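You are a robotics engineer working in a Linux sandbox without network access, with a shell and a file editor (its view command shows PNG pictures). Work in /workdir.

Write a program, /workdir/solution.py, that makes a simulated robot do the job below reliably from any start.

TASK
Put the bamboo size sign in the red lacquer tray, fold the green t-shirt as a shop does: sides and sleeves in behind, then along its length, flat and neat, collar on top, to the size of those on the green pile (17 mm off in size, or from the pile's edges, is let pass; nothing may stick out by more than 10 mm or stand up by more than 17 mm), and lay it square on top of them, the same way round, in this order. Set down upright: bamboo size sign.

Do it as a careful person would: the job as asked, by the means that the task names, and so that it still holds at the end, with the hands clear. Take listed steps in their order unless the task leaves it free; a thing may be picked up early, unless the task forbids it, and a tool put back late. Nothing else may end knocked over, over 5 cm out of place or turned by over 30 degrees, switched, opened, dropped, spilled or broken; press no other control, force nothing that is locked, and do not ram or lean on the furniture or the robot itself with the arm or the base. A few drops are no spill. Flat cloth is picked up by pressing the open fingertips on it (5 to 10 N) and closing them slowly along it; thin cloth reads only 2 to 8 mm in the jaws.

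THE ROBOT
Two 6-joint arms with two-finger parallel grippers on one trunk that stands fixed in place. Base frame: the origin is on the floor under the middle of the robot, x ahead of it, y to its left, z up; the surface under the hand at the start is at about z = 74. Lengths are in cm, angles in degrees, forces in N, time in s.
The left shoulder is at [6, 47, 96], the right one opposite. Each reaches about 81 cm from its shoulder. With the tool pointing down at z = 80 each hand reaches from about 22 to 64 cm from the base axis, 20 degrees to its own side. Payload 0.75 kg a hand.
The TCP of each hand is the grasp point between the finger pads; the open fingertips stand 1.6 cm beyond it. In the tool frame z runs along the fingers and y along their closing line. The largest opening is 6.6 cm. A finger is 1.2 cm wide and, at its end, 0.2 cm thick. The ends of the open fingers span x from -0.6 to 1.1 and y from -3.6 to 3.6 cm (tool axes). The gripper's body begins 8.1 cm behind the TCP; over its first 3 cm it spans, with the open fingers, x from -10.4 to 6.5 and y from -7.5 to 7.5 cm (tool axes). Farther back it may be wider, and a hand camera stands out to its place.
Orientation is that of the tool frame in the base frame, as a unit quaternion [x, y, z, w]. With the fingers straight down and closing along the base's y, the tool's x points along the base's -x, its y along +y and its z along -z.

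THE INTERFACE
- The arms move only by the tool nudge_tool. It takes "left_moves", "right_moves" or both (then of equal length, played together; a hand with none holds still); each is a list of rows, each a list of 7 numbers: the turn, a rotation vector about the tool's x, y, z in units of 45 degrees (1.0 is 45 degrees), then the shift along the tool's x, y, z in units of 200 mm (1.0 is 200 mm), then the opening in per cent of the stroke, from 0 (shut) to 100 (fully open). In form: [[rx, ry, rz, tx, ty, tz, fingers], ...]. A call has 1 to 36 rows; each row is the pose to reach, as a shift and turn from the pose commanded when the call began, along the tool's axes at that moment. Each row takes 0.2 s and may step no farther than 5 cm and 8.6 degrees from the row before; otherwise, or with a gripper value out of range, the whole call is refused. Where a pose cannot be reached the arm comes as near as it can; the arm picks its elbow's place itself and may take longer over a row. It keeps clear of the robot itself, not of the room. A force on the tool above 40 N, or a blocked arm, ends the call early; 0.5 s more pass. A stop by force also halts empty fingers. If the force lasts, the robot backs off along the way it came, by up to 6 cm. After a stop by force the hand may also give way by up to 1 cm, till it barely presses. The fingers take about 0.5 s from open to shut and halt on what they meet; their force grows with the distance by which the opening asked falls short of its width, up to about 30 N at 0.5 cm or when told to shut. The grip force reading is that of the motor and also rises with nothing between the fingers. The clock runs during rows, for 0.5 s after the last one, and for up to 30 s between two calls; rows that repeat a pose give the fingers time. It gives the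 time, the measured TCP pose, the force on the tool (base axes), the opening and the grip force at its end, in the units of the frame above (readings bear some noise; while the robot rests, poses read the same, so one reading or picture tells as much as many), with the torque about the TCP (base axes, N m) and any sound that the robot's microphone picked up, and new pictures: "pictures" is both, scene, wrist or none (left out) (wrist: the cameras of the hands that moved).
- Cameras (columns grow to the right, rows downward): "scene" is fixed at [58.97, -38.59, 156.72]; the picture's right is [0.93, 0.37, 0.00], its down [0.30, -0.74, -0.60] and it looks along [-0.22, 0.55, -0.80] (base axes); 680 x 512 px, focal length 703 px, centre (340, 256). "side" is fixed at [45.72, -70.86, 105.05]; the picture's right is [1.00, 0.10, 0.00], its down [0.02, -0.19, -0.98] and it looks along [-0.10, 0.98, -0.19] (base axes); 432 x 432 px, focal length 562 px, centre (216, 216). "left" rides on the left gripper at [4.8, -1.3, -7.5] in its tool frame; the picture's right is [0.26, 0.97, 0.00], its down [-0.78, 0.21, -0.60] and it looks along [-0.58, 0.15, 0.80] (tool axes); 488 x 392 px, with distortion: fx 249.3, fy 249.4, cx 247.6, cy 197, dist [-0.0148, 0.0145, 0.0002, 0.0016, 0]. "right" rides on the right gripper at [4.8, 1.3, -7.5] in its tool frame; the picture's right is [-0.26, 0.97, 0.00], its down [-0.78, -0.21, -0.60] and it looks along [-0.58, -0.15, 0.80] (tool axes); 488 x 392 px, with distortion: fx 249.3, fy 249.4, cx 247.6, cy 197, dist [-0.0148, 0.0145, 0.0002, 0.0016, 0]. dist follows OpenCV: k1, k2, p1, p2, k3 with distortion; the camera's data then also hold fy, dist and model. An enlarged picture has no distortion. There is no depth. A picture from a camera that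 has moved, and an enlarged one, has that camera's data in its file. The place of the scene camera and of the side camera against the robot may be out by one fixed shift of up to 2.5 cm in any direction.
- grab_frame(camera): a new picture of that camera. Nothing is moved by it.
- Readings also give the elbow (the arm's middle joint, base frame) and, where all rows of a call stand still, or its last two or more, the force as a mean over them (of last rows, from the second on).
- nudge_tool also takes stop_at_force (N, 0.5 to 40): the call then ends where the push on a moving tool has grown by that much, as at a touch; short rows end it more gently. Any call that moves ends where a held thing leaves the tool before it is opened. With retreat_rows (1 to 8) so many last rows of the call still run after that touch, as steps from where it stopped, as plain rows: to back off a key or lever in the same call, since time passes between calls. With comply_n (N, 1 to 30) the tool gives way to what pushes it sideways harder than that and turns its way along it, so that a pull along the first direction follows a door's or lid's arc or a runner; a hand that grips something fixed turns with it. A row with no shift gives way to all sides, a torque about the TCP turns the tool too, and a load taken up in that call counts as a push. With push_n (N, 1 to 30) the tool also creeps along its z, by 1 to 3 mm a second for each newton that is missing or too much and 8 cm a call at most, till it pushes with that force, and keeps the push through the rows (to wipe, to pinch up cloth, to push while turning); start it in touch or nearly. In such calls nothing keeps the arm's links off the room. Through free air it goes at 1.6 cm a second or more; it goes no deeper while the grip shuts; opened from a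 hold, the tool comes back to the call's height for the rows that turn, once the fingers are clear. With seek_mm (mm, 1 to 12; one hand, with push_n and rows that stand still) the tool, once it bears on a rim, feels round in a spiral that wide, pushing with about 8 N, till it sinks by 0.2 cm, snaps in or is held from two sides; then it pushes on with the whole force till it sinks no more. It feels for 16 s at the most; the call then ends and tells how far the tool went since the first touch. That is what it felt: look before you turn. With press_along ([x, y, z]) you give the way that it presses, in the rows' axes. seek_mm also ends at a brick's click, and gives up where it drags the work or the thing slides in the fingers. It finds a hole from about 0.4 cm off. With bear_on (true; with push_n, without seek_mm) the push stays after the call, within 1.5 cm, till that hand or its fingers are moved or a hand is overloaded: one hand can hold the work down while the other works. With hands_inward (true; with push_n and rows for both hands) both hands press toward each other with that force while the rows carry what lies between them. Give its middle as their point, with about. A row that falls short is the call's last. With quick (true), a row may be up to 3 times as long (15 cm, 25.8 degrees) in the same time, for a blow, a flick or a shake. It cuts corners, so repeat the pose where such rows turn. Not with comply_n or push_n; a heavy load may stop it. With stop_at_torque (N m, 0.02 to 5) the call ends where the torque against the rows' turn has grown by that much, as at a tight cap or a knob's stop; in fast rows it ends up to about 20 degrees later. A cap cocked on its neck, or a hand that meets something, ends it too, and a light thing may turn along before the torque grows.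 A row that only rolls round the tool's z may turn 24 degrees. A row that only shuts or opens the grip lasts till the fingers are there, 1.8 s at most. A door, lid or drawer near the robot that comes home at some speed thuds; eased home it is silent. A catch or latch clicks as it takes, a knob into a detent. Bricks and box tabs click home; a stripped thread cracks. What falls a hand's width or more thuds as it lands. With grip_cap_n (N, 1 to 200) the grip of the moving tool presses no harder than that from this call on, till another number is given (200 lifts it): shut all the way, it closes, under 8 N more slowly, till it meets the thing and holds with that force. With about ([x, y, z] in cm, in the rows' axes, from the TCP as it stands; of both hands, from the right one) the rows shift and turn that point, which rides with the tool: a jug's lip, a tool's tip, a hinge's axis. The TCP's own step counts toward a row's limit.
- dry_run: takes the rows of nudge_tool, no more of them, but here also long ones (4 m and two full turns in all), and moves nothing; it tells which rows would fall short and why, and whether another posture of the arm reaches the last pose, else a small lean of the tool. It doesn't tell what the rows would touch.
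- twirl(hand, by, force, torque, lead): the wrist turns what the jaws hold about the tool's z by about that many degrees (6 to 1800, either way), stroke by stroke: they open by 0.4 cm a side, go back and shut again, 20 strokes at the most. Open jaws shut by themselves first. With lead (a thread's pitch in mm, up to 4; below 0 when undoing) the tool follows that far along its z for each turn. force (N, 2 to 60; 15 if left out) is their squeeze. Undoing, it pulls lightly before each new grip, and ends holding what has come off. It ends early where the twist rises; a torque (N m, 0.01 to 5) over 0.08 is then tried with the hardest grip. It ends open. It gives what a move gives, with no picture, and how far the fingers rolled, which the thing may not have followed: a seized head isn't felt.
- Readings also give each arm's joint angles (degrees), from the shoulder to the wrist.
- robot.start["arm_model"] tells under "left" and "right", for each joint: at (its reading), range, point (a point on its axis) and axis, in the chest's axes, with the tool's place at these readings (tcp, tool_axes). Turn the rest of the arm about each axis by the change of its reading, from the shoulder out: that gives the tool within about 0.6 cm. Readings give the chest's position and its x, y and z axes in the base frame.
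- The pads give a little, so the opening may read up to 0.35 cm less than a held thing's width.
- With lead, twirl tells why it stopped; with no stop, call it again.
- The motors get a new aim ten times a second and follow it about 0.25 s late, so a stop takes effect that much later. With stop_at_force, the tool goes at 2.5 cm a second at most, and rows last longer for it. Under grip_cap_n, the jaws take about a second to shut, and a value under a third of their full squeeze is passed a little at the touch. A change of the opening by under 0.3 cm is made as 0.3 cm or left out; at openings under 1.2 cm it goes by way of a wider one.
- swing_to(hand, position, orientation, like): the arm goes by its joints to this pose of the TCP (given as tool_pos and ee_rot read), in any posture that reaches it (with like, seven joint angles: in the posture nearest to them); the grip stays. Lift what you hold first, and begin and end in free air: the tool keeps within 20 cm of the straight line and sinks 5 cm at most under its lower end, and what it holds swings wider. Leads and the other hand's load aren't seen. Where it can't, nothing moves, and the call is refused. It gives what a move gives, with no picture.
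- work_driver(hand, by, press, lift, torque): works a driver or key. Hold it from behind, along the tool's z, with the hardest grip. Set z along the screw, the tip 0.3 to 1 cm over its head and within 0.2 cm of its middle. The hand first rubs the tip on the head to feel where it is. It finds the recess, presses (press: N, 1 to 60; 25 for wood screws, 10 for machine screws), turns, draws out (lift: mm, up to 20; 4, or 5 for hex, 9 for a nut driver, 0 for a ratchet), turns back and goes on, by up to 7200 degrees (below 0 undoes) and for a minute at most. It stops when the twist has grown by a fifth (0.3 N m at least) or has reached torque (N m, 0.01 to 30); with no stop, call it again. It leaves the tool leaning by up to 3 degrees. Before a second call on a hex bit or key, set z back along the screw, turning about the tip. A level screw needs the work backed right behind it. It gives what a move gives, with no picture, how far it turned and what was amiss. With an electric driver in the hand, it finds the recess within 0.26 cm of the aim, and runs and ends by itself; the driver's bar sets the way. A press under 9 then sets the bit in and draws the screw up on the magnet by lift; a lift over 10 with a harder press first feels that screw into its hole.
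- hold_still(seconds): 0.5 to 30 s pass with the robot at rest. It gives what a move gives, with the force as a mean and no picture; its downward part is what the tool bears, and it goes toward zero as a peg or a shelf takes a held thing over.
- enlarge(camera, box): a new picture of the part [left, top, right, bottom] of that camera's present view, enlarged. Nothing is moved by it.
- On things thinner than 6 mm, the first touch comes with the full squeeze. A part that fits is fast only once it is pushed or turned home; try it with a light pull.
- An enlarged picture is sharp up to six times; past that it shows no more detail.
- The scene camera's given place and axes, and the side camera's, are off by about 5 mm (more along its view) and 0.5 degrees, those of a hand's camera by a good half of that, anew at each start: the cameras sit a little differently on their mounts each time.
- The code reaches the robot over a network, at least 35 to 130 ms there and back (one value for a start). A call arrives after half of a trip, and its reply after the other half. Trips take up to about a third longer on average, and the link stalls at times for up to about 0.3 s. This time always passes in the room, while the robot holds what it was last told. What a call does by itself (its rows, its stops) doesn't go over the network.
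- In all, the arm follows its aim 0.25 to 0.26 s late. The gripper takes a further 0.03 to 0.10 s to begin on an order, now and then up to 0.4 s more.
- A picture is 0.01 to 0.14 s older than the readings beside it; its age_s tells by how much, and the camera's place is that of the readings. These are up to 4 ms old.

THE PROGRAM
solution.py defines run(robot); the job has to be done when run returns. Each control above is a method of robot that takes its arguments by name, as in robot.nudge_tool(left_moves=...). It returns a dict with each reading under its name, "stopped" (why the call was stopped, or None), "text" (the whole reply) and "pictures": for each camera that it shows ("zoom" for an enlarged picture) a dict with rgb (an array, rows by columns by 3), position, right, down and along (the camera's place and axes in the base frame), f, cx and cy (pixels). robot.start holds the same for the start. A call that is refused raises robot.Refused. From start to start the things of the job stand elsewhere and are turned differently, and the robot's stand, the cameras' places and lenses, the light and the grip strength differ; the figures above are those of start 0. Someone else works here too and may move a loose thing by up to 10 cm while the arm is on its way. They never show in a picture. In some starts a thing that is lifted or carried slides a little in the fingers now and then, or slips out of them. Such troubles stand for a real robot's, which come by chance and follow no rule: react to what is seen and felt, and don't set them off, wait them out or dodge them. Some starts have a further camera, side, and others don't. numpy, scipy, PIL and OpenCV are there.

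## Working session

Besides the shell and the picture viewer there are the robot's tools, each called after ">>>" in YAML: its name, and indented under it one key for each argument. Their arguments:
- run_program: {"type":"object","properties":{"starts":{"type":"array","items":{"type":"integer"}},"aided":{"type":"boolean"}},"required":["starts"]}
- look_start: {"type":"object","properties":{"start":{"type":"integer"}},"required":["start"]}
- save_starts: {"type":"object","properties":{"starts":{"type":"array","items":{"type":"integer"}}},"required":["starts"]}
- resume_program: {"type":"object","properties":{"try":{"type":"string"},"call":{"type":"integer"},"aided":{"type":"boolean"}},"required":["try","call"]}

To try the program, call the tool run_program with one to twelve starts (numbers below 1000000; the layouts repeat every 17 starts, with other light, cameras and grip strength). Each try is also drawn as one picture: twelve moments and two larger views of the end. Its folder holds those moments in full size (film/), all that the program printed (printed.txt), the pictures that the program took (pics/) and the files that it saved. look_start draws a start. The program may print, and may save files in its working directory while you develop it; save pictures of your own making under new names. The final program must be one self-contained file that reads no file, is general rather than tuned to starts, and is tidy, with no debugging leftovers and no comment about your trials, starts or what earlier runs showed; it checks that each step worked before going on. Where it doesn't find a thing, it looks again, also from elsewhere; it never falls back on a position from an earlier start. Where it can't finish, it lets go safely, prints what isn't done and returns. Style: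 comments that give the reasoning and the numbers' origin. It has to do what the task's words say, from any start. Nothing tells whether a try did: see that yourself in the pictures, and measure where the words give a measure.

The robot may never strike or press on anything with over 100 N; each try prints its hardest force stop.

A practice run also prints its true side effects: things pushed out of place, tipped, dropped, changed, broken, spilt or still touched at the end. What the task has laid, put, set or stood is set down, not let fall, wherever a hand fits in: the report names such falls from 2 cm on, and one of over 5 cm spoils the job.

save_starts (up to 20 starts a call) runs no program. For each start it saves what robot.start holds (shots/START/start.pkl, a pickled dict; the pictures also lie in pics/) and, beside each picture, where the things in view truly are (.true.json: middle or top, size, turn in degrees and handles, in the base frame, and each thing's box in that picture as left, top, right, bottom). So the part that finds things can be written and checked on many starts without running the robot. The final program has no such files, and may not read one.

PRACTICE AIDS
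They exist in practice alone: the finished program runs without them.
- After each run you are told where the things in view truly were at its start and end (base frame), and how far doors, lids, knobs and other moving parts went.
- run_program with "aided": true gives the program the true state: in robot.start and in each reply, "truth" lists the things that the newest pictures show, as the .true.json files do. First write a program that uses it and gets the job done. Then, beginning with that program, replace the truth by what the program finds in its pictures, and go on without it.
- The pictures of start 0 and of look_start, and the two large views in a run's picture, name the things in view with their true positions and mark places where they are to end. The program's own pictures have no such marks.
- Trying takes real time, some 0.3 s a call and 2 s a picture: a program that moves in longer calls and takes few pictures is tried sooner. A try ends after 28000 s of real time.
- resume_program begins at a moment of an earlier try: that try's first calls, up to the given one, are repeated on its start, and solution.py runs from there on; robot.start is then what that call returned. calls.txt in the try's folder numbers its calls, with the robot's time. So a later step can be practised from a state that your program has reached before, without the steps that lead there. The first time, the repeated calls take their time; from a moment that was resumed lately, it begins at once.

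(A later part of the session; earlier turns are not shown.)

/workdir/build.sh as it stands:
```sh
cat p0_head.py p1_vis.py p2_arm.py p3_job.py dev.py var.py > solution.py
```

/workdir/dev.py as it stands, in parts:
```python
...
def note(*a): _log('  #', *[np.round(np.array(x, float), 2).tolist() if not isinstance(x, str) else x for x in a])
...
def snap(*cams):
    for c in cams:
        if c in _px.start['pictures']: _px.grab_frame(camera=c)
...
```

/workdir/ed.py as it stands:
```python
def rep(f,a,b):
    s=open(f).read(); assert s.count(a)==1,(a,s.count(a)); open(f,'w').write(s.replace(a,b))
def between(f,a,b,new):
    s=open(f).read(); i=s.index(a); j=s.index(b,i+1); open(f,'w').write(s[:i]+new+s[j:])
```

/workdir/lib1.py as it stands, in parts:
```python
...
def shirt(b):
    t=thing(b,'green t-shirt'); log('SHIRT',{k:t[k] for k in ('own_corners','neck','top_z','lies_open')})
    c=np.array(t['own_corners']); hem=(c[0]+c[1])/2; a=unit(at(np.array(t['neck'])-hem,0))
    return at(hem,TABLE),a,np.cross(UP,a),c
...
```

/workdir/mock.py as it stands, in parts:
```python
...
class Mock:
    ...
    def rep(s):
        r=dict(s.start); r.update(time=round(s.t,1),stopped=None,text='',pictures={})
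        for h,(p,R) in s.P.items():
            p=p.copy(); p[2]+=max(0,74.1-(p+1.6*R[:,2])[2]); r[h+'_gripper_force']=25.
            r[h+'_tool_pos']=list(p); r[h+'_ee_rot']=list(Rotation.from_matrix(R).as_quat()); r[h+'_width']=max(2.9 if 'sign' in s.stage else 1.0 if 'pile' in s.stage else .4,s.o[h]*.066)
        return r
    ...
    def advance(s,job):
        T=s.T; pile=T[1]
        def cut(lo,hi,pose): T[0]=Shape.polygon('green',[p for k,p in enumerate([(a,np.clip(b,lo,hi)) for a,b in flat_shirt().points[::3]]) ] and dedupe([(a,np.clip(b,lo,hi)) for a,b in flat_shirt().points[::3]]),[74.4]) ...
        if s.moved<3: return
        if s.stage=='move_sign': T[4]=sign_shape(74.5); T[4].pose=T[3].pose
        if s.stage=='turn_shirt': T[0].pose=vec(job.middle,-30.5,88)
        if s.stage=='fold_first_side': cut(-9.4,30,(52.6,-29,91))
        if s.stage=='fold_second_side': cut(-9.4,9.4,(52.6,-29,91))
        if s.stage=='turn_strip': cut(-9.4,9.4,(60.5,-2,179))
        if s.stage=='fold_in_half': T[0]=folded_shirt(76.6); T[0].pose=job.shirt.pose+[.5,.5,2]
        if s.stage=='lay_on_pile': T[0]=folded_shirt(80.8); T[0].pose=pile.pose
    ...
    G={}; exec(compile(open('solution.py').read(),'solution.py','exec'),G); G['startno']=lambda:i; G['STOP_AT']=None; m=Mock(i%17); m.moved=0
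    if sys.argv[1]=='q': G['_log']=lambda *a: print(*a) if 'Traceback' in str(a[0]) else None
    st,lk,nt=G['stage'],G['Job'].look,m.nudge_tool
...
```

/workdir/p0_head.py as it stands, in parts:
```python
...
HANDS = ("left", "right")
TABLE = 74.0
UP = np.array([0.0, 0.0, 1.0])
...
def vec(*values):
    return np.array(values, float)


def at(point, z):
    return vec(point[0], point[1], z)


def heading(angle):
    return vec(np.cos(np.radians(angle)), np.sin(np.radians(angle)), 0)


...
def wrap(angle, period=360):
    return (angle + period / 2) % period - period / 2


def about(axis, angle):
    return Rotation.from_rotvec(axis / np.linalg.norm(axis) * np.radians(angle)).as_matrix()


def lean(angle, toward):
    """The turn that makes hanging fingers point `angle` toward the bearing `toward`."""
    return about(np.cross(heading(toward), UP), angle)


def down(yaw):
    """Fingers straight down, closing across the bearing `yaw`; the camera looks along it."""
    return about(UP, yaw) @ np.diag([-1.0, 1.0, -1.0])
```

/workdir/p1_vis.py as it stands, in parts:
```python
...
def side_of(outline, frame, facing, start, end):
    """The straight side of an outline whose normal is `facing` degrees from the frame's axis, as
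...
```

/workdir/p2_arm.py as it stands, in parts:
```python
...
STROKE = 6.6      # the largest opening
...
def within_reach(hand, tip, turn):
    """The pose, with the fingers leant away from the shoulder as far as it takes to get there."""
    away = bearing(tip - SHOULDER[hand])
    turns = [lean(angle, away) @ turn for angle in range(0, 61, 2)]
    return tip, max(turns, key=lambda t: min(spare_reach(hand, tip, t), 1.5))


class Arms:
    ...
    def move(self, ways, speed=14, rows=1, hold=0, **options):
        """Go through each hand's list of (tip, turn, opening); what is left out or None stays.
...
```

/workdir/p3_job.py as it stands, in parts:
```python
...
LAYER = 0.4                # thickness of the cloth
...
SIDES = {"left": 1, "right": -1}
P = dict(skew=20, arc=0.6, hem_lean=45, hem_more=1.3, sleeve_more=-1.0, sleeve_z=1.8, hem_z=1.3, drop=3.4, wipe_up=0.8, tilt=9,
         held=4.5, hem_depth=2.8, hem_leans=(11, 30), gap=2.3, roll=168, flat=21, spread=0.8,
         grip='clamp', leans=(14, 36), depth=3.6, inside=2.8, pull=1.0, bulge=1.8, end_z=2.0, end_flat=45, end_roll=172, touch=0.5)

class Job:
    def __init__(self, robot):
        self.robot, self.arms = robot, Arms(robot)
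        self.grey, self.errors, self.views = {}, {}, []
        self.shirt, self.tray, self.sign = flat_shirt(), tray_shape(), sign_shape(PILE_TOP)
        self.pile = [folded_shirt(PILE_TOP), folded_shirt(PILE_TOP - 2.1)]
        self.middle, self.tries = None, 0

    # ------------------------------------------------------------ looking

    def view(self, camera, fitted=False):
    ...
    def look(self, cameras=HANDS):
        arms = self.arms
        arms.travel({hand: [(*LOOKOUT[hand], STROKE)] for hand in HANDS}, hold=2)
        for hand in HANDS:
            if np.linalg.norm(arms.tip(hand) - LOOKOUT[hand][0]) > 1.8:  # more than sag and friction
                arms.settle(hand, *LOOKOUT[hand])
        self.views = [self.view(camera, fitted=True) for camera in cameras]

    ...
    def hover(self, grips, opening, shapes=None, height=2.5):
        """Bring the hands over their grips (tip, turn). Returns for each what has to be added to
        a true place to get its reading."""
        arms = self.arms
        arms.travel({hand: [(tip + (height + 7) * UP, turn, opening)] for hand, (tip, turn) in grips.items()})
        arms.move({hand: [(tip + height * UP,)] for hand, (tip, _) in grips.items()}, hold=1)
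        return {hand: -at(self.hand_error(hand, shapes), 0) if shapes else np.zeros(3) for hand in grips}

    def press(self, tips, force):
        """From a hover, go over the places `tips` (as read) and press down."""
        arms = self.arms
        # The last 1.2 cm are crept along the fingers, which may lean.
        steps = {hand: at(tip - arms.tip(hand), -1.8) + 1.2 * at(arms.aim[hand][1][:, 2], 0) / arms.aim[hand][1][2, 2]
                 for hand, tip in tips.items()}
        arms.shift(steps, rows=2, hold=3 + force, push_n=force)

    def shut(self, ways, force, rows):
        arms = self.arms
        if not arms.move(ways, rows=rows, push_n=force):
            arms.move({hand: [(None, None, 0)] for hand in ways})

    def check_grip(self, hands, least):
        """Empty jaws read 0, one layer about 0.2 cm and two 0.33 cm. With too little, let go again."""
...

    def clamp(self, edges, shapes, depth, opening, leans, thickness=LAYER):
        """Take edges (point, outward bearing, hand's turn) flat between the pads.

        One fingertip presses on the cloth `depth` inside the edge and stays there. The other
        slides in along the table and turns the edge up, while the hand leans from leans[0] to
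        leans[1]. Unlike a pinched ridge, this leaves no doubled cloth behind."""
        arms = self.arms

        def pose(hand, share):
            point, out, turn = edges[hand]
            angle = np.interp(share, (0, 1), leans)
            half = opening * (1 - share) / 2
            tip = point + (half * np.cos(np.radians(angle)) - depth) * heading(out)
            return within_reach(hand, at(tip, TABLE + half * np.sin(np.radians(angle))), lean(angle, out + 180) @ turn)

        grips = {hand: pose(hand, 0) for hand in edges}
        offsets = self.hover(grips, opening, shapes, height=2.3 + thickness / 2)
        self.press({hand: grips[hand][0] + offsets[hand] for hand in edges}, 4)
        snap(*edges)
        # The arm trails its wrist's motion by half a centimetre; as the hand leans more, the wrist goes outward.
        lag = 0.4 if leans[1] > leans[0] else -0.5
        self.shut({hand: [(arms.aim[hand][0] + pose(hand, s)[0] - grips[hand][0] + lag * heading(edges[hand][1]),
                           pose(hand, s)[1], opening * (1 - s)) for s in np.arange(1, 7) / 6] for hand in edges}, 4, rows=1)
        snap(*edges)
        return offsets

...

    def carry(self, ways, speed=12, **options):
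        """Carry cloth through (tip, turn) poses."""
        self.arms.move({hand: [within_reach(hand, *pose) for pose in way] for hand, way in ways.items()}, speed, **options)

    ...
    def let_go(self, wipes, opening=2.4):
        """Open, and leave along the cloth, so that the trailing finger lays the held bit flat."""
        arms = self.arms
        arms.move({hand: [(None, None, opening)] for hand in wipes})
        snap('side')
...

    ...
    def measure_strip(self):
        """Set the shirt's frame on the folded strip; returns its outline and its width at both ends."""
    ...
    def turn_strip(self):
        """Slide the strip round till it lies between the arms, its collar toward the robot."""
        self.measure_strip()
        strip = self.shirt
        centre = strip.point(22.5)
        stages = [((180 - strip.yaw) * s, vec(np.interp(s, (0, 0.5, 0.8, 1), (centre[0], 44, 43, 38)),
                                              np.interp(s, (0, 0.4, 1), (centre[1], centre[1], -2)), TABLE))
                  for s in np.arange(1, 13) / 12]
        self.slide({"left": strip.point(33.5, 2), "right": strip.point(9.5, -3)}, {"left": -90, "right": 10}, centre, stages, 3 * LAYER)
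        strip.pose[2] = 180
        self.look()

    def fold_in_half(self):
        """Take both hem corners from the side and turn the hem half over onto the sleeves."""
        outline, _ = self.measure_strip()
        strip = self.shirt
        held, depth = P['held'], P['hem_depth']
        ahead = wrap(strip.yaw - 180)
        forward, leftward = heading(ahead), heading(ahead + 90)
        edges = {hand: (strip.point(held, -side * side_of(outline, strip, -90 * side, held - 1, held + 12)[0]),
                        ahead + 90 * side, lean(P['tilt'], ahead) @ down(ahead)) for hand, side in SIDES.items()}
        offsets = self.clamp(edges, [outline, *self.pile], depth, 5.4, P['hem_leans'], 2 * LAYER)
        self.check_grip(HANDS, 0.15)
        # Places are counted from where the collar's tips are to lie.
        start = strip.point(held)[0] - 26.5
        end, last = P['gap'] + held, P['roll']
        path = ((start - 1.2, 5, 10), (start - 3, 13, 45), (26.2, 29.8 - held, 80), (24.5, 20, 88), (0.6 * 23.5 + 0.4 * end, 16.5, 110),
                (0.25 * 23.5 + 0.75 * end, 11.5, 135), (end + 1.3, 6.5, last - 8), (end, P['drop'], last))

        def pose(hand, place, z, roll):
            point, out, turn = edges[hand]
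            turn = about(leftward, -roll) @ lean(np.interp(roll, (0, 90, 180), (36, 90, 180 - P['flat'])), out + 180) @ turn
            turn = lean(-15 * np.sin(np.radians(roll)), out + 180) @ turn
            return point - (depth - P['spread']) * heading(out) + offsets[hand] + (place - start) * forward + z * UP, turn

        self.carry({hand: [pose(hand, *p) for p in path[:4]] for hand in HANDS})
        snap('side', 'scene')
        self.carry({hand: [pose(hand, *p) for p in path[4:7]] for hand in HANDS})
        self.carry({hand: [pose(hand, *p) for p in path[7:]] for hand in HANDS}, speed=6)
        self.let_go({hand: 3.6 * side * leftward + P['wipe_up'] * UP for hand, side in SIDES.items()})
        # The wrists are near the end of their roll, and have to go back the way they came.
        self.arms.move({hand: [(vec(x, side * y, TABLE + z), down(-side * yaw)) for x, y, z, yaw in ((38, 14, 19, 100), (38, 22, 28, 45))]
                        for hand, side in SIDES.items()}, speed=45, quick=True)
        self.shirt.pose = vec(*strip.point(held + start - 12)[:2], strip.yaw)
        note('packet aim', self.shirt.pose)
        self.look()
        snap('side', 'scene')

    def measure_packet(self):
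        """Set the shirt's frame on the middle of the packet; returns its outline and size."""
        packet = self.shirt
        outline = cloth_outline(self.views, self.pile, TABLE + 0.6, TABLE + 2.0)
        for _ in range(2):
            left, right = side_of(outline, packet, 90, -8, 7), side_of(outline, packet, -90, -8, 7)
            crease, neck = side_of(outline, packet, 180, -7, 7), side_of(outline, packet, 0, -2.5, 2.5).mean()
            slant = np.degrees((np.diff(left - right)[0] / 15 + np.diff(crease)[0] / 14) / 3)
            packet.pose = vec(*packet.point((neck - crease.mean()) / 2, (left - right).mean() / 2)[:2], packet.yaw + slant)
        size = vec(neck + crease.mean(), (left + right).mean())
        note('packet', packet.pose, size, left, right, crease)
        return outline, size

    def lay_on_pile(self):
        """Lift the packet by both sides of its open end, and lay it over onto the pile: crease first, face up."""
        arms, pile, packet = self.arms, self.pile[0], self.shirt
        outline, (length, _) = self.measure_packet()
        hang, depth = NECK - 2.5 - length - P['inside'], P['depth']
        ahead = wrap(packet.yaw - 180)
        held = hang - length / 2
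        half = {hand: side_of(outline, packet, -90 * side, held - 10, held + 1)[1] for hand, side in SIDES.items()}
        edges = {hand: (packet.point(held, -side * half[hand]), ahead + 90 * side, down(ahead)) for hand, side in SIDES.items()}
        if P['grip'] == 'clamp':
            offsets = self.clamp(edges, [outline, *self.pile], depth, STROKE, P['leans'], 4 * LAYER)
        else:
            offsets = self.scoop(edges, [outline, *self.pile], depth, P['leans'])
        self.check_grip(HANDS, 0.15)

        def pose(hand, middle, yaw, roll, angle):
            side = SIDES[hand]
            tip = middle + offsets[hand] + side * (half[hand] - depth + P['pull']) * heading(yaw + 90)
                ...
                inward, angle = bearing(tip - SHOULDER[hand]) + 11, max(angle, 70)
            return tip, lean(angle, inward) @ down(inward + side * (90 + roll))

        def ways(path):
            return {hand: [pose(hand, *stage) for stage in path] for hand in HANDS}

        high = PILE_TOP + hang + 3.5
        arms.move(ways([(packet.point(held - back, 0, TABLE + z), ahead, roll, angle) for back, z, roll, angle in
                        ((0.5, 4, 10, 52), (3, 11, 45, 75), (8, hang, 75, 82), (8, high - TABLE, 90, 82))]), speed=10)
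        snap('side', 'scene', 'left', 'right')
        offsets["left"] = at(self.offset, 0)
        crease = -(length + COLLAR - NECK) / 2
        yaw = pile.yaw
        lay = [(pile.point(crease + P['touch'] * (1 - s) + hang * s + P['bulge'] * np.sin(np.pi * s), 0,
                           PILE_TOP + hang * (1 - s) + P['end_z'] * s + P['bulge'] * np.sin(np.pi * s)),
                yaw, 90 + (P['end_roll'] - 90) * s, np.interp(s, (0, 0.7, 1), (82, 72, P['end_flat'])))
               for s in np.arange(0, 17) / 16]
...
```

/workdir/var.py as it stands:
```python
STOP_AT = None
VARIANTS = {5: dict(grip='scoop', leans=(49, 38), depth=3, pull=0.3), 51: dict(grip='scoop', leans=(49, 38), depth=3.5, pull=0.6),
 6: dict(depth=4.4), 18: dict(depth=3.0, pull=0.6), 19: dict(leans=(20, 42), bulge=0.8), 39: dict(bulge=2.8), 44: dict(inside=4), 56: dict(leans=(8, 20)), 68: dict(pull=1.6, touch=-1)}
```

```bash
cd /workdir && cp p3_job.py old/p3_job_013.py && cat > /tmp/e.py <<'EOF'
import sys; sys.path.insert(0,'/workdir')
from ed import *
f='p3_job.py'
between(f,"P = dict(","\n\nclass Job",'''P = dict(skew=20, arc=0.6, hem_lean=45, hem_more=1.3, sleeve_more=-1.0, sleeve_z=1.8, hem_z=1.3, drop=3.2, wipe_up=0.8, tilt=20,
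         hold='side', gather=2.2, held=3.0, hem_depth=3.0, hem_angle=4, gap=1.5, roll=150, flat=21, spread=0.3, end_y=4.6, end_tilt=40, end_lean=40,
         angle=3, depth=3.4, force=5, inside=3.0, pull=0.5, bulge=1.8, end_z=2.0, end_flat=45, end_roll=172, touch=0.5)
''')
between(f,"    def clamp(self","    def carry(self",'''    def clamp(self, edges, shapes, depth, angle, thickness=LAYER, force=4):
        """Take edges (point, outward bearing, hand's turn) flat between the pads.

        One fingertip presses on the cloth `depth` inside the edge and stays there. The other,
        lower by the hand's lean of `angle`, slides in along the table and turns the edge up.
        Unlike a pinched ridge, this leaves no doubled cloth behind."""
        arms = self.arms
        opening = min(depth + 2.2, STROKE)

        def pose(hand, share):
            point, out, turn = edges[hand]
            half = opening * (1 - share) / 2
            tip = point + (half * np.cos(np.radians(angle)) - depth) * heading(out)
            return within_reach(hand, at(tip, TABLE + half * np.sin(np.radians(angle))), lean(angle, out + 180) @ turn)

        grips = {hand: pose(hand, 0) for hand in edges}
        offsets = self.hover(grips, opening, shapes, height=2.3 + thickness / 2)
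        self.press({hand: grips[hand][0] + offsets[hand] for hand in edges}, force)
        snap(*edges)
        # The arm trails its aim by half a centimetre.
        self.shut({hand: [(arms.aim[hand][0] + pose(hand, s)[0] - grips[hand][0] - 0.5 * heading(edges[hand][1]), None, opening * (1 - s))
                          for s in np.arange(1, 7) / 6] for hand in edges}, force, rows=1)
        snap(*edges)
        return offsets

    def clamp_sides(self, edges, *how):
        """Clamp both sides of the folded shirt. Upright, the hands have no room side by side,
        so each leans outward as soon as it has its edge."""
        offsets = {}
        for hand, (_, out, turn) in edges.items():
            offsets |= self.clamp({hand: edges[hand]}, *how)
            self.arms.move({hand: [(self.arms.tip(hand) + 0.4 * heading(out) + 0.8 * UP, lean(30, out + 180) @ turn)]})
        return offsets

''')
rep(f,"(centre[0], 44, 43, 38)","(centre[0], 44, 43, 38 if P['hold'] == 'side' else 31.8)")
rep(f,"(centre[1], centre[1], -2)), TABLE))","(centre[1], centre[1], 0)), TABLE))")
rep(f,'{"left": strip.point(33.5, 2), "right": strip.point(9.5, -3)}','{"left": strip.point(33.5 - less, 2), "right": strip.point(9.5 - less, -3)}')
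rep(f,"        stages = [((180 - strip.yaw)","        less = 0 if P['hold'] == 'side' else 5.5\n        stages = [((180 - strip.yaw)")
between(f,"    def fold_in_half","    def measure_packet",'''    def fold_in_half(self):
        """Take both hem corners from the side and turn the hem half over onto the sleeves."""
        outline, _ = self.measure_strip()
        strip = self.shirt
        held, depth = P['held'], P['hem_depth']
        ahead = wrap(strip.yaw - 180)
        forward, leftward = heading(ahead), heading(ahead + 90)
        if P['hold'] == 'side':
            edges = {hand: (strip.point(held, -side * side_of(outline, strip, -90 * side, held - 1, held + 12)[0]),
                            ahead + 90 * side, lean(P['tilt'], ahead) @ down(ahead)) for hand, side in SIDES.items()}
            offsets = self.clamp_sides(edges, [outline, *self.pile], depth, P['hem_angle'], 2 * LAYER)
        else:
            held = depth
            hem = side_of(outline, strip, 180, -7, 7)
            edges = {hand: (strip.point(-np.interp(-side * P['end_y'], (-7, 7), hem), -side * P['end_y']), ahead,
                            lean(P['end_tilt'], ahead - 90 * side) @ down(ahead + 90 * side)) for hand, side in SIDES.items()}
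            offsets = self.clamp(edges, [outline, *self.pile], depth, P['hem_angle'], 2 * LAYER)
        self.check_grip(HANDS, 0.15)
        # Places are counted from where the neck is to lie.
        start = strip.point(held)[0] - 32
        end, last = P['gap'] + held, P['roll']
        path = ((start - 1, 5, 10, 0), (start - 1.5, 13, 40, 0), (23.5, 29.8 - held, 70, 0), (22, 22, 80, 0), (0.6 * 21.5 + 0.4 * end, 17.5, 100, 0.3),
                (0.25 * 21.5 + 0.75 * end, 12, 125, 0.8), (end + 1.3, 6.5, last - 8, 1), (end, P['drop'], last, 0))

        def pose(hand, place, z, roll, gather):
            point, out, turn = edges[hand]
            if P['hold'] == 'side':
                turn = about(leftward, -roll) @ lean(np.interp(roll, (0, 80, 170), (36, 90, 180 - P['flat'])), out + 180) @ turn
                turn = lean(-15 * np.sin(np.radians(roll)), out + 180) @ turn
            else:
                gather = 0
                turn = lean(np.interp(roll, (0, 70, 100, last), (0, 16, 20, P['end_lean'])), ahead) @ turn
            return (point - depth * heading(out) + SIDES[hand] * (P['spread'] - gather * P['gather']) * leftward
                    + offsets[hand] + (place - start) * forward + z * UP, turn)

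        self.carry({hand: [pose(hand, *p) for p in path[:4]] for hand in HANDS})
        snap('side', 'scene')
        self.carry({hand: [pose(hand, *p) for p in path[4:7]] for hand in HANDS})
        snap('left', 'scene')
        self.carry({hand: [pose(hand, *p) for p in path[7:]] for hand in HANDS}, speed=6)
        if P['hold'] == 'side':
            self.let_go({hand: 3.6 * side * leftward + P['wipe_up'] * UP for hand, side in SIDES.items()})
            # The wrists are near the end of their roll, and have to go back the way they came.
            self.arms.move({hand: [(vec(x, side * y, TABLE + z), down(-side * yaw)) for x, y, z, yaw in ((38, 14, 19, 100), (38, 22, 28, 45))]
                            for hand, side in SIDES.items()}, speed=45, quick=True)
        else:
            self.let_go({hand: -3 * forward + P['wipe_up'] * UP for hand in HANDS})
            self.arms.move({hand: [(vec(36, side * 20, TABLE + 24), down(side * 30))] for hand, side in SIDES.items()}, speed=45, quick=True)
        self.shirt.pose = vec(*strip.point(held + start - 11)[:2], strip.yaw)
        note('packet aim', self.shirt.pose)
        self.look()
        snap('side', 'scene')

''')
between(f,"        if P['grip'] == 'clamp':","        self.check_grip(HANDS, 0.15)\n\n        def pose(hand, middle",'''        offsets = self.clamp_sides(edges, [outline, *self.pile], depth, P['angle'], 6 * LAYER, P['force'])
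''')
rep('mock.py',"(60.5,-2,179)","(61 if G['P']['hold']=='side' else 55,-0.3,179)")
open('var.py','w').write('''STOP_AT = None
VARIANTS = {0: dict(hold='end'), 5: dict(hold='end', hem_angle=7, angle=0), 6: dict(hold='end', end_y=5.6, angle=6), 29: dict(hold='end', hem_depth=3.6, depth=4.2), 50: dict(hold='end', hem_angle=1, depth=2.7),
 51: dict(hold='end', hem_depth=2.4, end_y=4, angle=0, depth=4.2),
 18: dict(gather=0, angle=6, depth=4.2), 19: dict(hem_angle=1, force=8), 39: dict(hem_angle=7, hem_depth=3.6, angle=-3), 44: dict(inside=4.5), 56: dict(hem_depth=3.8, gather=1.2, pull=1.2), 68: dict(gather=3.2, angle=6, depth=2.7)}
''')
EOF
python3 /tmp/e.py && sh build.sh && python3 mock.py q 0 5 6 29 50 51 18 19 39 44 56 68
```

```text
Traceback (most recent call last):
  File "solution.py", line 1022, in run
    try: _run(_px)
         ~~~~^^^^^
  File "solution.py", line 982, in run
    job.attempt(step)
    ~~~~~~~~~~~^^^^^^
  File "solution.py", line 970, in attempt
    return step()
  File "solution.py", line 798, in fold_second_side
    offsets = self.clamp(edges, [outline, *self.pile], depth, 4.6, (8, 8))
  File "solution.py", line 689, in clamp
    offsets = self.hover(grips, opening, shapes, height=2.3 + thickness / 2)
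                                                              ~~~~~~~~~~^~~
TypeError: unsupported operand type(s) for /: 'tuple' and 'int'

0 sim time 53 {'move_sign l wall': 1.3}
Traceback (most recent call last):
  File "solution.py", line 1022, in run
    try: _run(_px)
         ~~~~^^^^^
  File "solution.py", line 982, in run
    job.attempt(step)
    ~~~~~~~~~~~^^^^^^
  File "solution.py", line 970, in attempt
    return step()
  File "solution.py", line 798, in fold_second_side
    offsets = self.clamp(edges, [outline, *self.pile], depth, 4.6, (8, 8))
  File "solution.py", line 689, in clamp
    offsets = self.hover(grips, opening, shapes, height=2.3 + thickness / 2)
                                                              ~~~~~~~~~~^~~
TypeError: unsupported operand type(s) for /: 'tuple' and 'int'

5 sim time 53 {}
Traceback (most recent call last):
  File "solution.py", line 1022, in run
    try: _run(_px)
         ~~~~^^^^^
  File "solution.py", line 982, in run
    job.attempt(step)
    ~~~~~~~~~~~^^^^^^
  File "solution.py", line 970, in attempt
    return step()
  File "solution.py", line 798, in fold_second_side
    offsets = self.clamp(edges, [outline, *self.pile], depth, 4.6, (8, 8))
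  File "solution.py", line 689, in clamp
    offsets = self.hover(grips, opening, shapes, height=2.3 + thickness / 2)
                                                              ~~~~~~~~~~^~~
TypeError: unsupported operand type(s) for /: 'tuple' and 'int'

6 sim time 53 {}
Traceback (most recent call last):
  File "solution.py", line 1022, in run
    try: _run(_px)
         ~~~~^^^^^
  File "solution.py", line 982, in run
    job.attempt(step)
    ~~~~~~~~~~~^^^^^^
  File "solution.py", line 970, in attempt
    return step()
  File "solution.py", line 798, in fold_second_side
    offsets = self.clamp(edges, [outline, *self.pile], depth, 4.6, (8, 8))
  File "solution.py", line 689, in clamp
    offsets = self.hover(grips, opening, shapes, height=2.3 + thickness / 2)
                                                              ~~~~~~~~~~^~~
TypeError: unsupported operand type(s) for /: 'tuple' and 'int'

29 sim time 53 {}
Traceback (most recent call last):
  File "solution.py", line 1022, in run
    try: _run(_px)
         ~~~~^^^^^
  File "solution.py", line 982, in run
    job.attempt(step)
    ~~~~~~~~~~~^^^^^^
  File "solution.py", line 970, in attempt
    return step()
  File "solution.py", line 798, in fold_second_side
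    offsets = self.clamp(edges, [outline, *self.pile], depth, 4.6, (8, 8))
  File "solution.py", line 689, in clamp
    offsets = self.hover(grips, opening, shapes, height=2.3 + thickness / 2)
                                                              ~~~~~~~~~~^~~
TypeError: unsupported operand type(s) for /: 'tuple' and 'int'

50 sim time 53 {}
Traceback (most recent call last):
  File "solution.py", line 1022, in run
    try: _run(_px)
         ~~~~^^^^^
  File "solution.py", line 982, in run
    job.attempt(step)
    ~~~~~~~~~~~^^^^^^
  File "solution.py", line 970, in attempt
    return step()
  File "solution.py", line 798, in fold_second_side
    offsets = self.clamp(edges, [outline, *self.pile], depth, 4.6, (8, 8))
  File "solution.py", line 689, in clamp
    offsets = self.hover(grips, opening, shapes, height=2.3 + thickness / 2)
                                                              ~~~~~~~~~~^~~
TypeError: unsupported operand type(s) for /: 'tuple' and 'int'

51 sim time 53 {'move_sign l wall': 1.3}
Traceback (most recent call last):
  File "solution.py", line 1022, in run
    try: _run(_px)
         ~~~~^^^^^
  File "solution.py", line 982, in run
    job.attempt(step)
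    ~~~~~~~~~~~^^^^^^
  File "solution.py", line 970, in attempt
    return step()
  File "solution.py", line 798, in fold_second_side
    offsets = self.clamp(edges, [outline, *self.pile], depth, 4.6, (8, 8))
  File "solution.py", line 689, in clamp
    offsets = self.hover(grips, opening, shapes, height=2.3 + thickness / 2)
                                                              ~~~~~~~~~~^~~
TypeError: unsupported operand type(s) for /: 'tuple' and 'int'

18 sim time 53 {}
Traceback (most recent call last):
  File "solution.py", line 1022, in run
    try: _run(_px)
         ~~~~^^^^^
  File "solution.py", line 982, in run
    job.attempt(step)
    ~~~~~~~~~~~^^^^^^
  File "solution.py", line 970, in attempt
    return step()
  File "solution.py", line 798, in fold_second_side
    offsets = self.clamp(edges, [outline, *self.pile], depth, 4.6, (8, 8))
  File "solution.py", line 689, in clamp
    offsets = self.hover(grips, opening, shapes, height=2.3 + thickness / 2)
                                                              ~~~~~~~~~~^~~
TypeError: unsupported operand type(s) for /: 'tuple' and 'int'

19 sim time 53 {}
Traceback (most recent call last):
  File "solution.py", line 1022, in run
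    try: _run(_px)
         ~~~~^^^^^
  File "solution.py", line 982, in run
    job.attempt(step)
    ~~~~~~~~~~~^^^^^^
  File "solution.py", line 970, in attempt
    return step()
  File "solution.py", line 798, in fold_second_side
    offsets = self.clamp(edges, [outline, *self.pile], depth, 4.6, (8, 8))
  File "solution.py", line 689, in clamp
    offsets = self.hover(grips, opening, shapes, height=2.3 + thickness / 2)
                                                              ~~~~~~~~~~^~~
TypeError: unsupported operand type(s) for /: 'tuple' and 'int'

39 sim time 53 {}
Traceback (most recent call last):
  File "solution.py", line 1022, in run
    try: _run(_px)
         ~~~~^^^^^
  File "solution.py", line 982, in run
    job.attempt(step)
    ~~~~~~~~~~~^^^^^^
  File "solution.py", line 970, in attempt
    return step()
  File "solution.py", line 798, in fold_second_side
    offsets = self.clamp(edges, [outline, *self.pile], depth, 4.6, (8, 8))
  File "solution.py", line 689, in clamp
    offsets = self.hover(grips, opening, shapes, height=2.3 + thickness / 2)
                                                              ~~~~~~~~~~^~~
TypeError: unsupported operand type(s) for /: 'tuple' and 'int'

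44 sim time 53 {}
Traceback (most recent call last):
  File "solution.py", line 1022, in run
    try: _run(_px)
         ~~~~^^^^^
  File "solution.py", line 982, in run
    job.attempt(step)
    ~~~~~~~~~~~^^^^^^
  File "solution.py", line 970, in attempt
    return step()
  File "solution.py", line 798, in fold_second_side
    offsets = self.clamp(edges, [outline, *self.pile], depth, 4.6, (8, 8))
  File "solution.py", line 689, in clamp
    offsets = self.hover(grips, opening, shapes, height=2.3 + thickness / 2)
                                                              ~~~~~~~~~~^~~
TypeError: unsupported operand type(s) for /: 'tuple' and 'int'

56 sim time 53 {}
Traceback (most recent call last):
  File "solution.py", line 1022, in run
    try: _run(_px)
         ~~~~^^^^^
  File "solution.py", line 982, in run
    job.attempt(step)
    ~~~~~~~~~~~^^^^^^
  File "solution.py", line 970, in attempt
    return step()
  File "solution.py", line 798, in fold_second_side
    offsets = self.clamp(edges, [outline, *self.pile], depth, 4.6, (8, 8))
  File "solution.py", line 689, in clamp
    offsets = self.hover(grips, opening, shapes, height=2.3 + thickness / 2)
                                                              ~~~~~~~~~~^~~
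TypeError: unsupported operand type(s) for /: 'tuple' and 'int'

68 sim time 53 {'move_sign l wall': 1.3}
```

```bash
cd /workdir && sed -i 's/depth, 4.6, (8, 8))/depth, 8)/' p3_job.py && sed -i "s/print(\*a) if 'Traceback' in str(a\[0\]) else None/sys.exit(a[0][-700:]) if 'Traceback' in str(a[0]) else None/" mock.py && sh build.sh && python3 mock.py q 0 5 6 29 50 51 18 19 39 44 56 68 | sed "s/'fold_second_side l platform': 0.3//"
```

```text
0 sim time 150 {'move_sign l wall': 1.3, , 'turn_strip l platform': 1.5, 'fold_in_half l jump': 0.5, 'fold_in_half l j4': -10.6, 'fold_in_half l j6': -19.3, 'fold_in_half l j5': -3.3, 'fold_in_half l table': -0.5, 'fold_in_half l pile': 0.1, 'fold_in_half r jump': 0.4, 'fold_in_half r j4': -7.3, 'fold_in_half r j6': -16.7, 'fold_in_half r j5': -2.0, 'fold_in_half r sing': 1.6, 'fold_in_half r reach': 1.6, 'fold_in_half r table': 0.0, 'lay_on_pile hands': 1.2, 'lay_on_pile l j4': -28.7, 'lay_on_pile l j6': -19.3, 'lay_on_pile l j5': -3.3, 'lay_on_pile l pile': 1.3, 'lay_on_pile r j4': -35.2, 'lay_on_pile r j6': -16.7, 'lay_on_pile r j5': -2.3}
5 sim time 150 {, 'turn_strip l platform': 1.5, 'fold_in_half l jump': 0.1, 'fold_in_half l j4': -10.8, 'fold_in_half l j6': -19.4, 'fold_in_half l j5': -3.3, 'fold_in_half l table': -1.0, 'fold_in_half l pile': 1.0, 'fold_in_half r jump': 0.3, 'fold_in_half r j4': -7.4, 'fold_in_half r j6': -16.7, 'fold_in_half r j5': -2.0, 'fold_in_half r sing': 1.6, 'fold_in_half r reach': 1.1, 'fold_in_half r table': -0.2, 'lay_on_pile hands': 0.7, 'lay_on_pile l j4': -28.6, 'lay_on_pile l j6': -19.4, 'lay_on_pile l j5': -3.3, 'lay_on_pile l pile': 1.5, 'lay_on_pile r j4': -34.4, 'lay_on_pile r j6': -16.7, 'lay_on_pile r j5': -2.3, 'lay_on_pile r reach': 1.7}
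6 sim time 149 {, 'turn_strip l platform': 1.5, 'fold_in_half l jump': -1.8, 'fold_in_half l j4': -12.2, 'fold_in_half l j6': -19.3, 'fold_in_half l j5': -3.3, 'fold_in_half l table': 0.0, 'fold_in_half l pile': -0.3, 'fold_in_half r jump': 1.2, 'fold_in_half r j4': -7.5, 'fold_in_half r j6': -16.7, 'fold_in_half r j5': -2.0, 'fold_in_half r sing': 1.6, 'fold_in_half r reach': 1.8, 'fold_in_half r table': 0.0, 'lay_on_pile hands': 1.6, 'lay_on_pile l j4': -28.7, 'lay_on_pile l j6': -19.3, 'lay_on_pile l j5': -3.3, 'lay_on_pile l pile': 1.5, 'lay_on_pile r j4': -34.6, 'lay_on_pile r j6': -16.7, 'lay_on_pile r j5': -2.3, 'lay_on_pile r reach': 1.6}
29 sim time 148 {, 'turn_strip l platform': 1.6, 'fold_in_half l jump': -0.7, 'fold_in_half l j4': -11.2, 'fold_in_half l j6': -19.3, 'fold_in_half l j5': -3.3, 'fold_in_half l table': -0.2, 'fold_in_half l pile': -0.8, 'fold_in_half r jump': 0.5, 'fold_in_half r j4': -7.3, 'fold_in_half r j6': -16.7, 'fold_in_half r j5': -2.0, 'fold_in_half r sing': 1.7, 'fold_in_half r reach': 1.7, 'fold_in_half r table': 0.0, 'lay_on_pile hands': -0.4, 'lay_on_pile l j4': -28.8, 'lay_on_pile l j6': -19.3, 'lay_on_pile l j5': -3.3, 'lay_on_pile l pile': 1.3, 'lay_on_pile r j4': -33.6, 'lay_on_pile r j6': -16.7, 'lay_on_pile r j5': -2.3, 'lay_on_pile r reach': 1.7}
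50 sim time 149 {, 'turn_strip l platform': 1.6, 'fold_in_half l jump': -0.3, 'fold_in_half l j4': -11.1, 'fold_in_half l j6': -19.4, 'fold_in_half l j5': -3.3, 'fold_in_half l table': 0.3, 'fold_in_half l pile': -0.4, 'fold_in_half r jump': 0.4, 'fold_in_half r j4': -7.2, 'fold_in_half r j6': -16.7, 'fold_in_half r j5': -2.0, 'fold_in_half r sing': 1.6, 'fold_in_half r table': 0.3, 'lay_on_pile l j4': -28.5, 'lay_on_pile l j6': -19.4, 'lay_on_pile l j5': -3.3, 'lay_on_pile l pile': 0.9, 'lay_on_pile r j4': -33.8, 'lay_on_pile r j6': -16.7, 'lay_on_pile r j5': -2.3}
51 sim time 150 {'move_sign l wall': 1.3, , 'turn_strip l platform': 1.5, 'fold_in_half l jump': 1.7, 'fold_in_half l j4': -9.7, 'fold_in_half l j6': -19.3, 'fold_in_half l j5': -3.3, 'fold_in_half l table': -0.7, 'fold_in_half l pile': 0.5, 'fold_in_half r jump': -0.3, 'fold_in_half r j4': -8.2, 'fold_in_half r j6': -16.7, 'fold_in_half r j5': -2.0, 'fold_in_half r sing': 1.4, 'fold_in_half r reach': 1.3, 'fold_in_half r table': 0.1, 'lay_on_pile hands': -0.2, 'lay_on_pile l j4': -28.8, 'lay_on_pile l j6': -19.3, 'lay_on_pile l j5': -3.3, 'lay_on_pile l pile': 1.3, 'lay_on_pile r j4': -34.6, 'lay_on_pile r j6': -16.7, 'lay_on_pile r j5': -2.3}
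18 sim time 158 {, 'fold_in_half l reach': 1.4, 'fold_in_half l pile': -0.1, 'fold_in_half r jump': 0.5, 'fold_in_half r reach': 1.3, 'lay_on_pile hands': 0.2, 'lay_on_pile l pile': 0.6}
19 sim time 160 {, 'fold_in_half hands': 1.3, 'fold_in_half l reach': 0.9, 'fold_in_half r jump': 0.4, 'fold_in_half r reach': 0.6, 'lay_on_pile hands': 1.2, 'lay_on_pile l pile': 1.7, 'lay_on_pile r reach': 1.7}
39 sim time 159 {, 'fold_in_half hands': 1.2, 'fold_in_half l reach': 1.1, 'fold_in_half r jump': 0.4, 'fold_in_half r reach': 1.5, 'lay_on_pile hands': 0.6, 'lay_on_pile l pile': 1.5, 'lay_on_pile r reach': 1.7}
44 sim time 159 {, 'fold_in_half l reach': 1.3, 'fold_in_half l pile': 0.2, 'fold_in_half r jump': 0.5, 'fold_in_half r reach': 1.3, 'lay_on_pile hands': 1.5, 'lay_on_pile l pile': -0.1}
56 sim time 159 {, 'fold_in_half hands': 0.6, 'fold_in_half l reach': 0.4, 'fold_in_half r jump': 0.4, 'fold_in_half r reach': 0.8, 'lay_on_pile hands': 1.1, 'lay_on_pile l pile': 1.3, 'lay_on_pile r reach': 1.6}
68 sim time 159 {'move_sign l wall': 1.3, , 'fold_in_half hands': 1.5, 'fold_in_half l reach': 0.7, 'fold_in_half l pile': 0.8, 'fold_in_half r jump': 0.4, 'fold_in_half r reach': 1.3, 'lay_on_pile l pile': 1.3, 'lay_on_pile r reach': 1.7}
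```

```bash
cd /workdir && J=fold_in_halfl python3 mock.py q 0 | awk 'NR%2==0' | uniq | cut -c1-100 | head -36; J=fold_in_halfr python3 mock.py q 44 | head -9 | cut -c1-100; K="lay_on_pile hands" python3 mock.py q 29 | uniq | cut -c1-140 | head -12;  K="lay_on_pile l pile" python3 mock.py q 44 | uniq | cut -c1-140 | head -5;  K="fold_in_half l pile" python3 mock.py q 44 | uniq | cut -c1-140 | head -5
```

```text
[-27.  77.  67.   0. 109.  28.] [ 35.7  32.1 109.6] [-0.14  0.08 -0.99]
[-30.  56.  52.  -6. 111. -12.] [ 40.3  25.1 103.2] [-0.3   0.06 -0.95]
[-28.  39.  36. -20. 108. -48.] [45.  18.2 96.7] [-0.4  -0.16 -0.9 ]
[-27.  30.  37. -34.  88. -76.] [49.6 11.2 90.3] [-0.3  -0.48 -0.82]
[-30.  25.  42. -45.  59. -99.] [54.3  4.3 83.9] [-0.03 -0.68 -0.74]
[-30.  20.  42. -47.  56. -95.] [54.3  4.3 79.2] [-0.03 -0.68 -0.74]
[-30.  18.  42. -48.  54. -93.] [54.3  4.3 76.9] [-0.03 -0.68 -0.74]
[-29.  15.  41. -49.  54. -91.] [54.7  5.1 75.1] [-0.03 -0.68 -0.74]
[-31.  14.  42. -50.  51. -91.] [53.7  3.9 73.6] [-0.03 -0.68 -0.74]
[-31.  16.  46. -51.  50. -89.] [52.9  3.9 73.6] [-0.03 -0.68 -0.74]
[-31.  17.  49. -52.  48. -87.] [52.   3.9 73.5] [-0.03 -0.68 -0.74]
[-32.  22.  54. -51.  47. -87.] [51.4  4.2 75.4] [-0.02 -0.67 -0.75]
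[-33.  28.  57. -47.  47. -91.] [51.1  4.5 79. ] [ 0.01 -0.64 -0.77]
[-33.  34.  61. -46.  45. -92.] [50.9  4.5 83. ] [ 0.06 -0.64 -0.76]
[-34.  39.  63. -43.  44. -93.] [50.6  4.5 87. ] [ 0.1  -0.65 -0.76]
[-33.  41.  57. -39.  48. -98.] [52.2  4.4 90.9] [ 0.13 -0.65 -0.75]
[ -33.   41.   50.  -35.   53. -102.] [53.7  4.4 94.9] [ 0.16 -0.65 -0.75]
[ -32.   39.   40.  -32.   59. -106.] [55.3  4.4 98.8] [ 0.18 -0.65 -0.74]
[ -32.   40.   40.  -31.   58. -105.] [55.5  4.3 99.2] [ 0.2  -0.65 -0.73]
[ -33.   42.   50.  -34.   51. -100.] [54.5  4.4 96. ] [ 0.21 -0.65 -0.73]
[-36.  48.  66. -37.  41. -95.] [50.9  4.5 93.8] [ 0.23 -0.65 -0.73]
[-38.  52.  78. -43.  32. -89.] [47.2  4.6 91.5] [ 0.24 -0.65 -0.72]
[-42.  54.  89. -56.  20. -73.] [44.3  4.7 88.8] [ 0.31 -0.65 -0.69]
[-46.  55.  99. -96.  11. -32.] [41.3  4.7 86. ] [ 0.37 -0.65 -0.66]
[ -49.   51.  104. -154.   15.   27.] [39.3  4.8 82.3] [ 0.42 -0.65 -0.63]
[ -52.   47.  107. -172.   23.   46.] [37.9  4.8 79.4] [ 0.45 -0.66 -0.6 ]
[ -53.   43.  108. -179.   29.   52.] [37.   4.9 77.2] [ 0.47 -0.66 -0.59]
[ -55.   45.  111. -182.   30.   54.] [35.5  4.9 77.6] [ 0.47 -0.66 -0.59]
[ -58.   51.  114. -186.   27.   56.] [33.8  4.9 80.4] [ 0.47 -0.66 -0.59]
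[ -58.   60.  114. -190.   19.   60.] [33.4  5.  85.2] [ 0.47 -0.66 -0.59]
[ -46.   73.  102. -195.  -36.   94.] [34.7 12.5 91.6] [ 0.19 -0.42 -0.89]
[ -42.   69.   79. -180.  -80.  108.] [36. 20. 98.] [ 0. -0. -1.]
[ -36.   80.   82. -180.  -89.  154.] [ 34.4  26.4 104. ] [ 0. -0. -1.]
[ -28.   89.   79. -180. -100.  202.] [ 32.7  32.7 110. ] [ 0. -0. -1.]
[ -18.   93.   72. -180. -112.  252.] [ 31.  39. 116.] [ 0. -0. -1.]
[ 20.  73.  62.   2.  98. -44.] [ 42.9 -32.3 109. ] [ 0.03  0.05 -1.  ]
[ 24.  67.  64.   4.  87. -27.] [ 45.7 -27.6 104. ] [ 0.07  0.1  -0.99]
[ 28.  60.  64.   4.  76. -11.] [ 48.6 -22.9  98.9] [ 0.11  0.13 -0.98]
[32. 51. 61.  0. 67.  8.] [ 51.4 -18.2  93.9] [ 0.2   0.13 -0.97]
[36. 40. 52. -5. 62. 27.] [ 54.3 -13.5  88.9] [ 0.28  0.1  -0.96]
[ 40.  25.  35. -12.  63.  46.] [57.1 -8.8 83.9] [ 0.34  0.06 -0.94]
[ 40.  24.  36. -12.  60.  47.] [57.1 -8.8 81.5] [ 0.34  0.06 -0.94]
[ 40.  22.  37. -12.  57.  48.] [57.1 -8.8 79.2] [ 0.34  0.06 -0.94]
[ 40.  20.  38. -13.  55.  48.] [57.1 -8.8 76.9] [ 0.34  0.06 -0.94]
hands 1.9 ([36.8, 5.0, 74.9], [0.01, -0.5, -0.87]) ([36.8, -6.3, 73.5], [-0.0, 0.05, -1.0])
hands 1.4 ([36.8, 5.0, 74.9], [0.01, -0.5, -0.87]) ([36.8, -5.8, 73.5], [-0.0, 0.05, -1.0])
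hands 0.9 ([36.8, 5.0, 74.9], [0.01, -0.5, -0.87]) ([36.8, -5.2, 73.5], [-0.0, 0.05, -1.0])
hands 0.4 ([36.8, 5.0, 74.9], [0.01, -0.5, -0.87]) ([36.8, -4.7, 73.4], [-0.0, 0.05, -1.0])
hands -0.1 ([36.8, 5.0, 74.9], [0.01, -0.5, -0.87]) ([36.8, -4.2, 73.4], [-0.0, 0.05, -1.0])
hands -0.4 ([36.8, 5.0, 74.9], [0.01, -0.5, -0.87]) ([36.8, -3.7, 73.4], [-0.0, 0.05, -1.0])
hands 1.0 ([36.8, 5.0, 74.9], [0.01, -0.5, -0.87]) ([36.8, -3.8, 73.9], [-0.0, 0.17, -0.99])
hands 2.1 ([36.8, 5.0, 74.9], [0.01, -0.5, -0.87]) ([36.8, -3.9, 74.2], [-0.01, 0.28, -0.96])
29 sim time 148 {'fold_second_side l platform': 0.3, 'turn_strip l platform': 1.6, 'fold_in_half l jump': -0.7, 'fold_in_half l j4': -11.2, 
l pile 2.3 ([38.3, 6.4, 74.6], [0.01, -0.39, -0.92]) ([40.0, -37.0, 114.0], [0.0, -0.0, -1.0])
l pile 1.4 ([38.3, 6.5, 74.9], [0.01, -0.5, -0.87]) ([40.0, -37.0, 114.0], [0.0, -0.0, -1.0])
l pile 1.4 ([38.3, 6.5, 74.9], [0.01, -0.5, -0.87]) ([38.2, -4.8, 74.9], [-0.01, 0.5, -0.87])
l pile 1.0 ([38.4, 6.7, 75.7], [0.0, -0.58, -0.81]) ([38.3, -4.9, 75.7], [-0.02, 0.58, -0.81])
l pile 0.5 ([38.6, 6.9, 76.4], [0.0, -0.66, -0.75]) ([38.5, -5.1, 76.4], [-0.02, 0.66, -0.75])
l pile 2.3 ([37.7, 5.5, 79.7], [-0.71, -0.53, -0.46]) ([37.3, -4.4, 79.7], [-0.68, 0.57, -0.46])
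l pile 1.9 ([37.4, 6.1, 78.8], [-0.7, -0.51, -0.49]) ([36.9, -4.9, 78.8], [-0.67, 0.55, -0.49])
l pile 1.6 ([37.1, 6.6, 78.0], [-0.7, -0.49, -0.52]) ([36.6, -5.5, 78.0], [-0.67, 0.53, -0.52])
l pile 1.2 ([36.8, 7.2, 77.2], [-0.69, -0.47, -0.55]) ([36.3, -6.0, 77.2], [-0.66, 0.51, -0.55])
l pile 0.2 ([36.8, 9.0, 77.6], [-0.69, -0.47, -0.55]) ([36.2, -7.8, 77.6], [-0.66, 0.51, -0.55])
```

```bash
cd /workdir && cat > /tmp/e.py <<'EOF'
import sys; sys.path.insert(0,'/workdir')
from ed import *
f='p3_job.py'
rep(f,"roll=150, flat=21","roll=170, flat=21")
rep(f,"end_tilt=40, end_lean=40","end_tilt=33, end_lean=22")
rep(f,"else 31.8)","else 31.0)")
rep(f,"else 5.5","else 6.5")
rep(f,"(centre[1], centre[1], 0)), TABLE))","(centre[1], centre[1], -0.7)), TABLE))")
rep(f,"(0, 16, 20, P['end_lean'])","(0, 16, 16, P['end_lean'])")
rep(f,"(0, 80, 170), (36, 90,","(0, 90, 180), (25, 90,")
rep(f,"(23.5, 29.8 - held, 70, 0), (22, 22, 80, 0), (0.6 * 21.5 + 0.4 * end, 17.5, 100, 0.3)","(23.5, 29.8 - held, 78, 0), (22, 22, 90, 0), (0.6 * 21.5 + 0.4 * end, 17.5, 115, 0.3)")
rep(f,"12, 125, 0.8)","12, 140, 0.8)")
between(f,"        for hand, (_, out, turn) in edges.items():\n            offsets |=","        return offsets",'''        for hand, angle in (("right", 42), ("left", 18)):
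            _, out, turn = edges[hand]
            offsets |= self.clamp({hand: edges[hand]}, *how)
            self.arms.move({hand: [(self.arms.tip(hand) + 0.4 * heading(out) + 0.8 * UP, lean(angle, out + 180) @ turn)]})
''')
rep(f,"down(side * 30))] for hand, side in SIDES.items()}, speed=45","lean(25, -120 * side) @ down(side * 30))] for hand, side in SIDES.items()}, speed=45")
rep(f,"((0.5, 4, 10, 52),","((0.5, 4, 10, 42),")
rep('mock.py',"else 55,-0.3,179)","else 54.2,-0.7,179)")
EOF
python3 /tmp/e.py && sh build.sh && python3 mock.py q 0 5 6 29 50 51 18 19 39 44 56 68 | sed "s/'fold_second_side l platform': 0.3//; s/fold_in_half/H/g; s/lay_on_pile/L/g"
```

```text
0 sim time 150 {'move_sign l wall': 1.3, , 'turn_strip l platform': 1.7, 'H l jump': 0.6, 'H l sing': 0.8, 'H l table': 1.3, 'H r jump': -7.2, 'H r sing': 0.3, 'H r table': 1.8, 'L l pile': 1.3}
5 sim time 150 {, 'turn_strip l platform': 1.7, 'H l jump': 1.1, 'H l sing': 0.9, 'H l table': 0.7, 'H r jump': -7.6, 'H r sing': 0.3, 'H r table': 1.5, 'L r reach': 1.7}
6 sim time 149 {, 'turn_strip l platform': 1.7, 'H l jump': 1.1, 'H l sing': 1.1, 'H l table': 1.5, 'H l pile': 1.7, 'H r jump': -8.2, 'H r j4': -10.3, 'H r j6': -16.7, 'H r j5': -2.0, 'H r sing': 0.4, 'H r table': 1.8, 'L r j4': -34.7, 'L r j6': -16.7, 'L r j5': -2.3, 'L r reach': 1.6}
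29 sim time 148 {, 'H l jump': 1.7, 'H l sing': 1.0, 'H l table': 1.5, 'H l pile': 0.0, 'H r jump': -2.9, 'H r sing': 0.4, 'H r table': 1.7, 'L hands': 1.8, 'L r reach': 1.7, 'L l pile': 1.3}
50 sim time 149 {, 'turn_strip l platform': 1.8, 'H l jump': 0.8, 'H l sing': 0.8, 'H l pile': 0.8, 'H r jump': -7.0, 'H r sing': 0.3, 'L r reach': 1.8, 'L l pile': 1.2}
51 sim time 150 {'move_sign l wall': 1.3, , 'turn_strip l platform': 1.7, 'H l jump': -1.0, 'H l sing': 0.7, 'H l table': 1.0, 'H r jump': -8.6, 'H r j4': -10.0, 'H r j6': -16.7, 'H r j5': -2.0, 'H r sing': 0.1, 'H r table': 1.8, 'L hands': 1.8, 'L r j4': -34.5, 'L r j6': -16.7, 'L r j5': -2.3, 'L l pile': 1.6}
18 sim time 158 {, 'H r jump': -7.3, 'H r sing': 1.2, 'H r reach': 1.6, 'H l jump': -2.1, 'H l j6': 1.5, 'H l reach': 1.2, 'L l pile': 1.2}
19 sim time 160 {, 'H r jump': -7.7, 'H r sing': 1.2, 'H r reach': 0.8, 'H l jump': -2.3, 'H l j6': 1.7, 'H l reach': 0.7, 'L r reach': 1.7}
39 sim time 159 {, 'H r jump': -9.1, 'H r sing': 1.1, 'H l jump': -2.4, 'H l sing': 1.7, 'H l reach': 0.8, 'L r reach': 1.7}
44 sim time 158 {, 'H r jump': -7.3, 'H r sing': 1.2, 'H r reach': 1.5, 'H l jump': -2.1, 'H l j6': 1.6, 'H l reach': 1.1, 'L l pile': 1.3}
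56 sim time 159 {, 'H r jump': -9.5, 'H r sing': 1.1, 'H r reach': 1.0, 'H l jump': -2.5, 'H l sing': 1.7, 'H l reach': 0.1, 'L r reach': 1.6, 'L l pile': 1.6}
68 sim time 159 {'move_sign l wall': 1.3, , 'H hands': 0.9, 'H r jump': -7.6, 'H r sing': 1.1, 'H r reach': 1.6, 'H l jump': -2.3, 'H l j6': 1.8, 'H l sing': 1.8, 'H l reach': 0.5, 'L r reach': 1.7, 'L l pile': 1.3}
```

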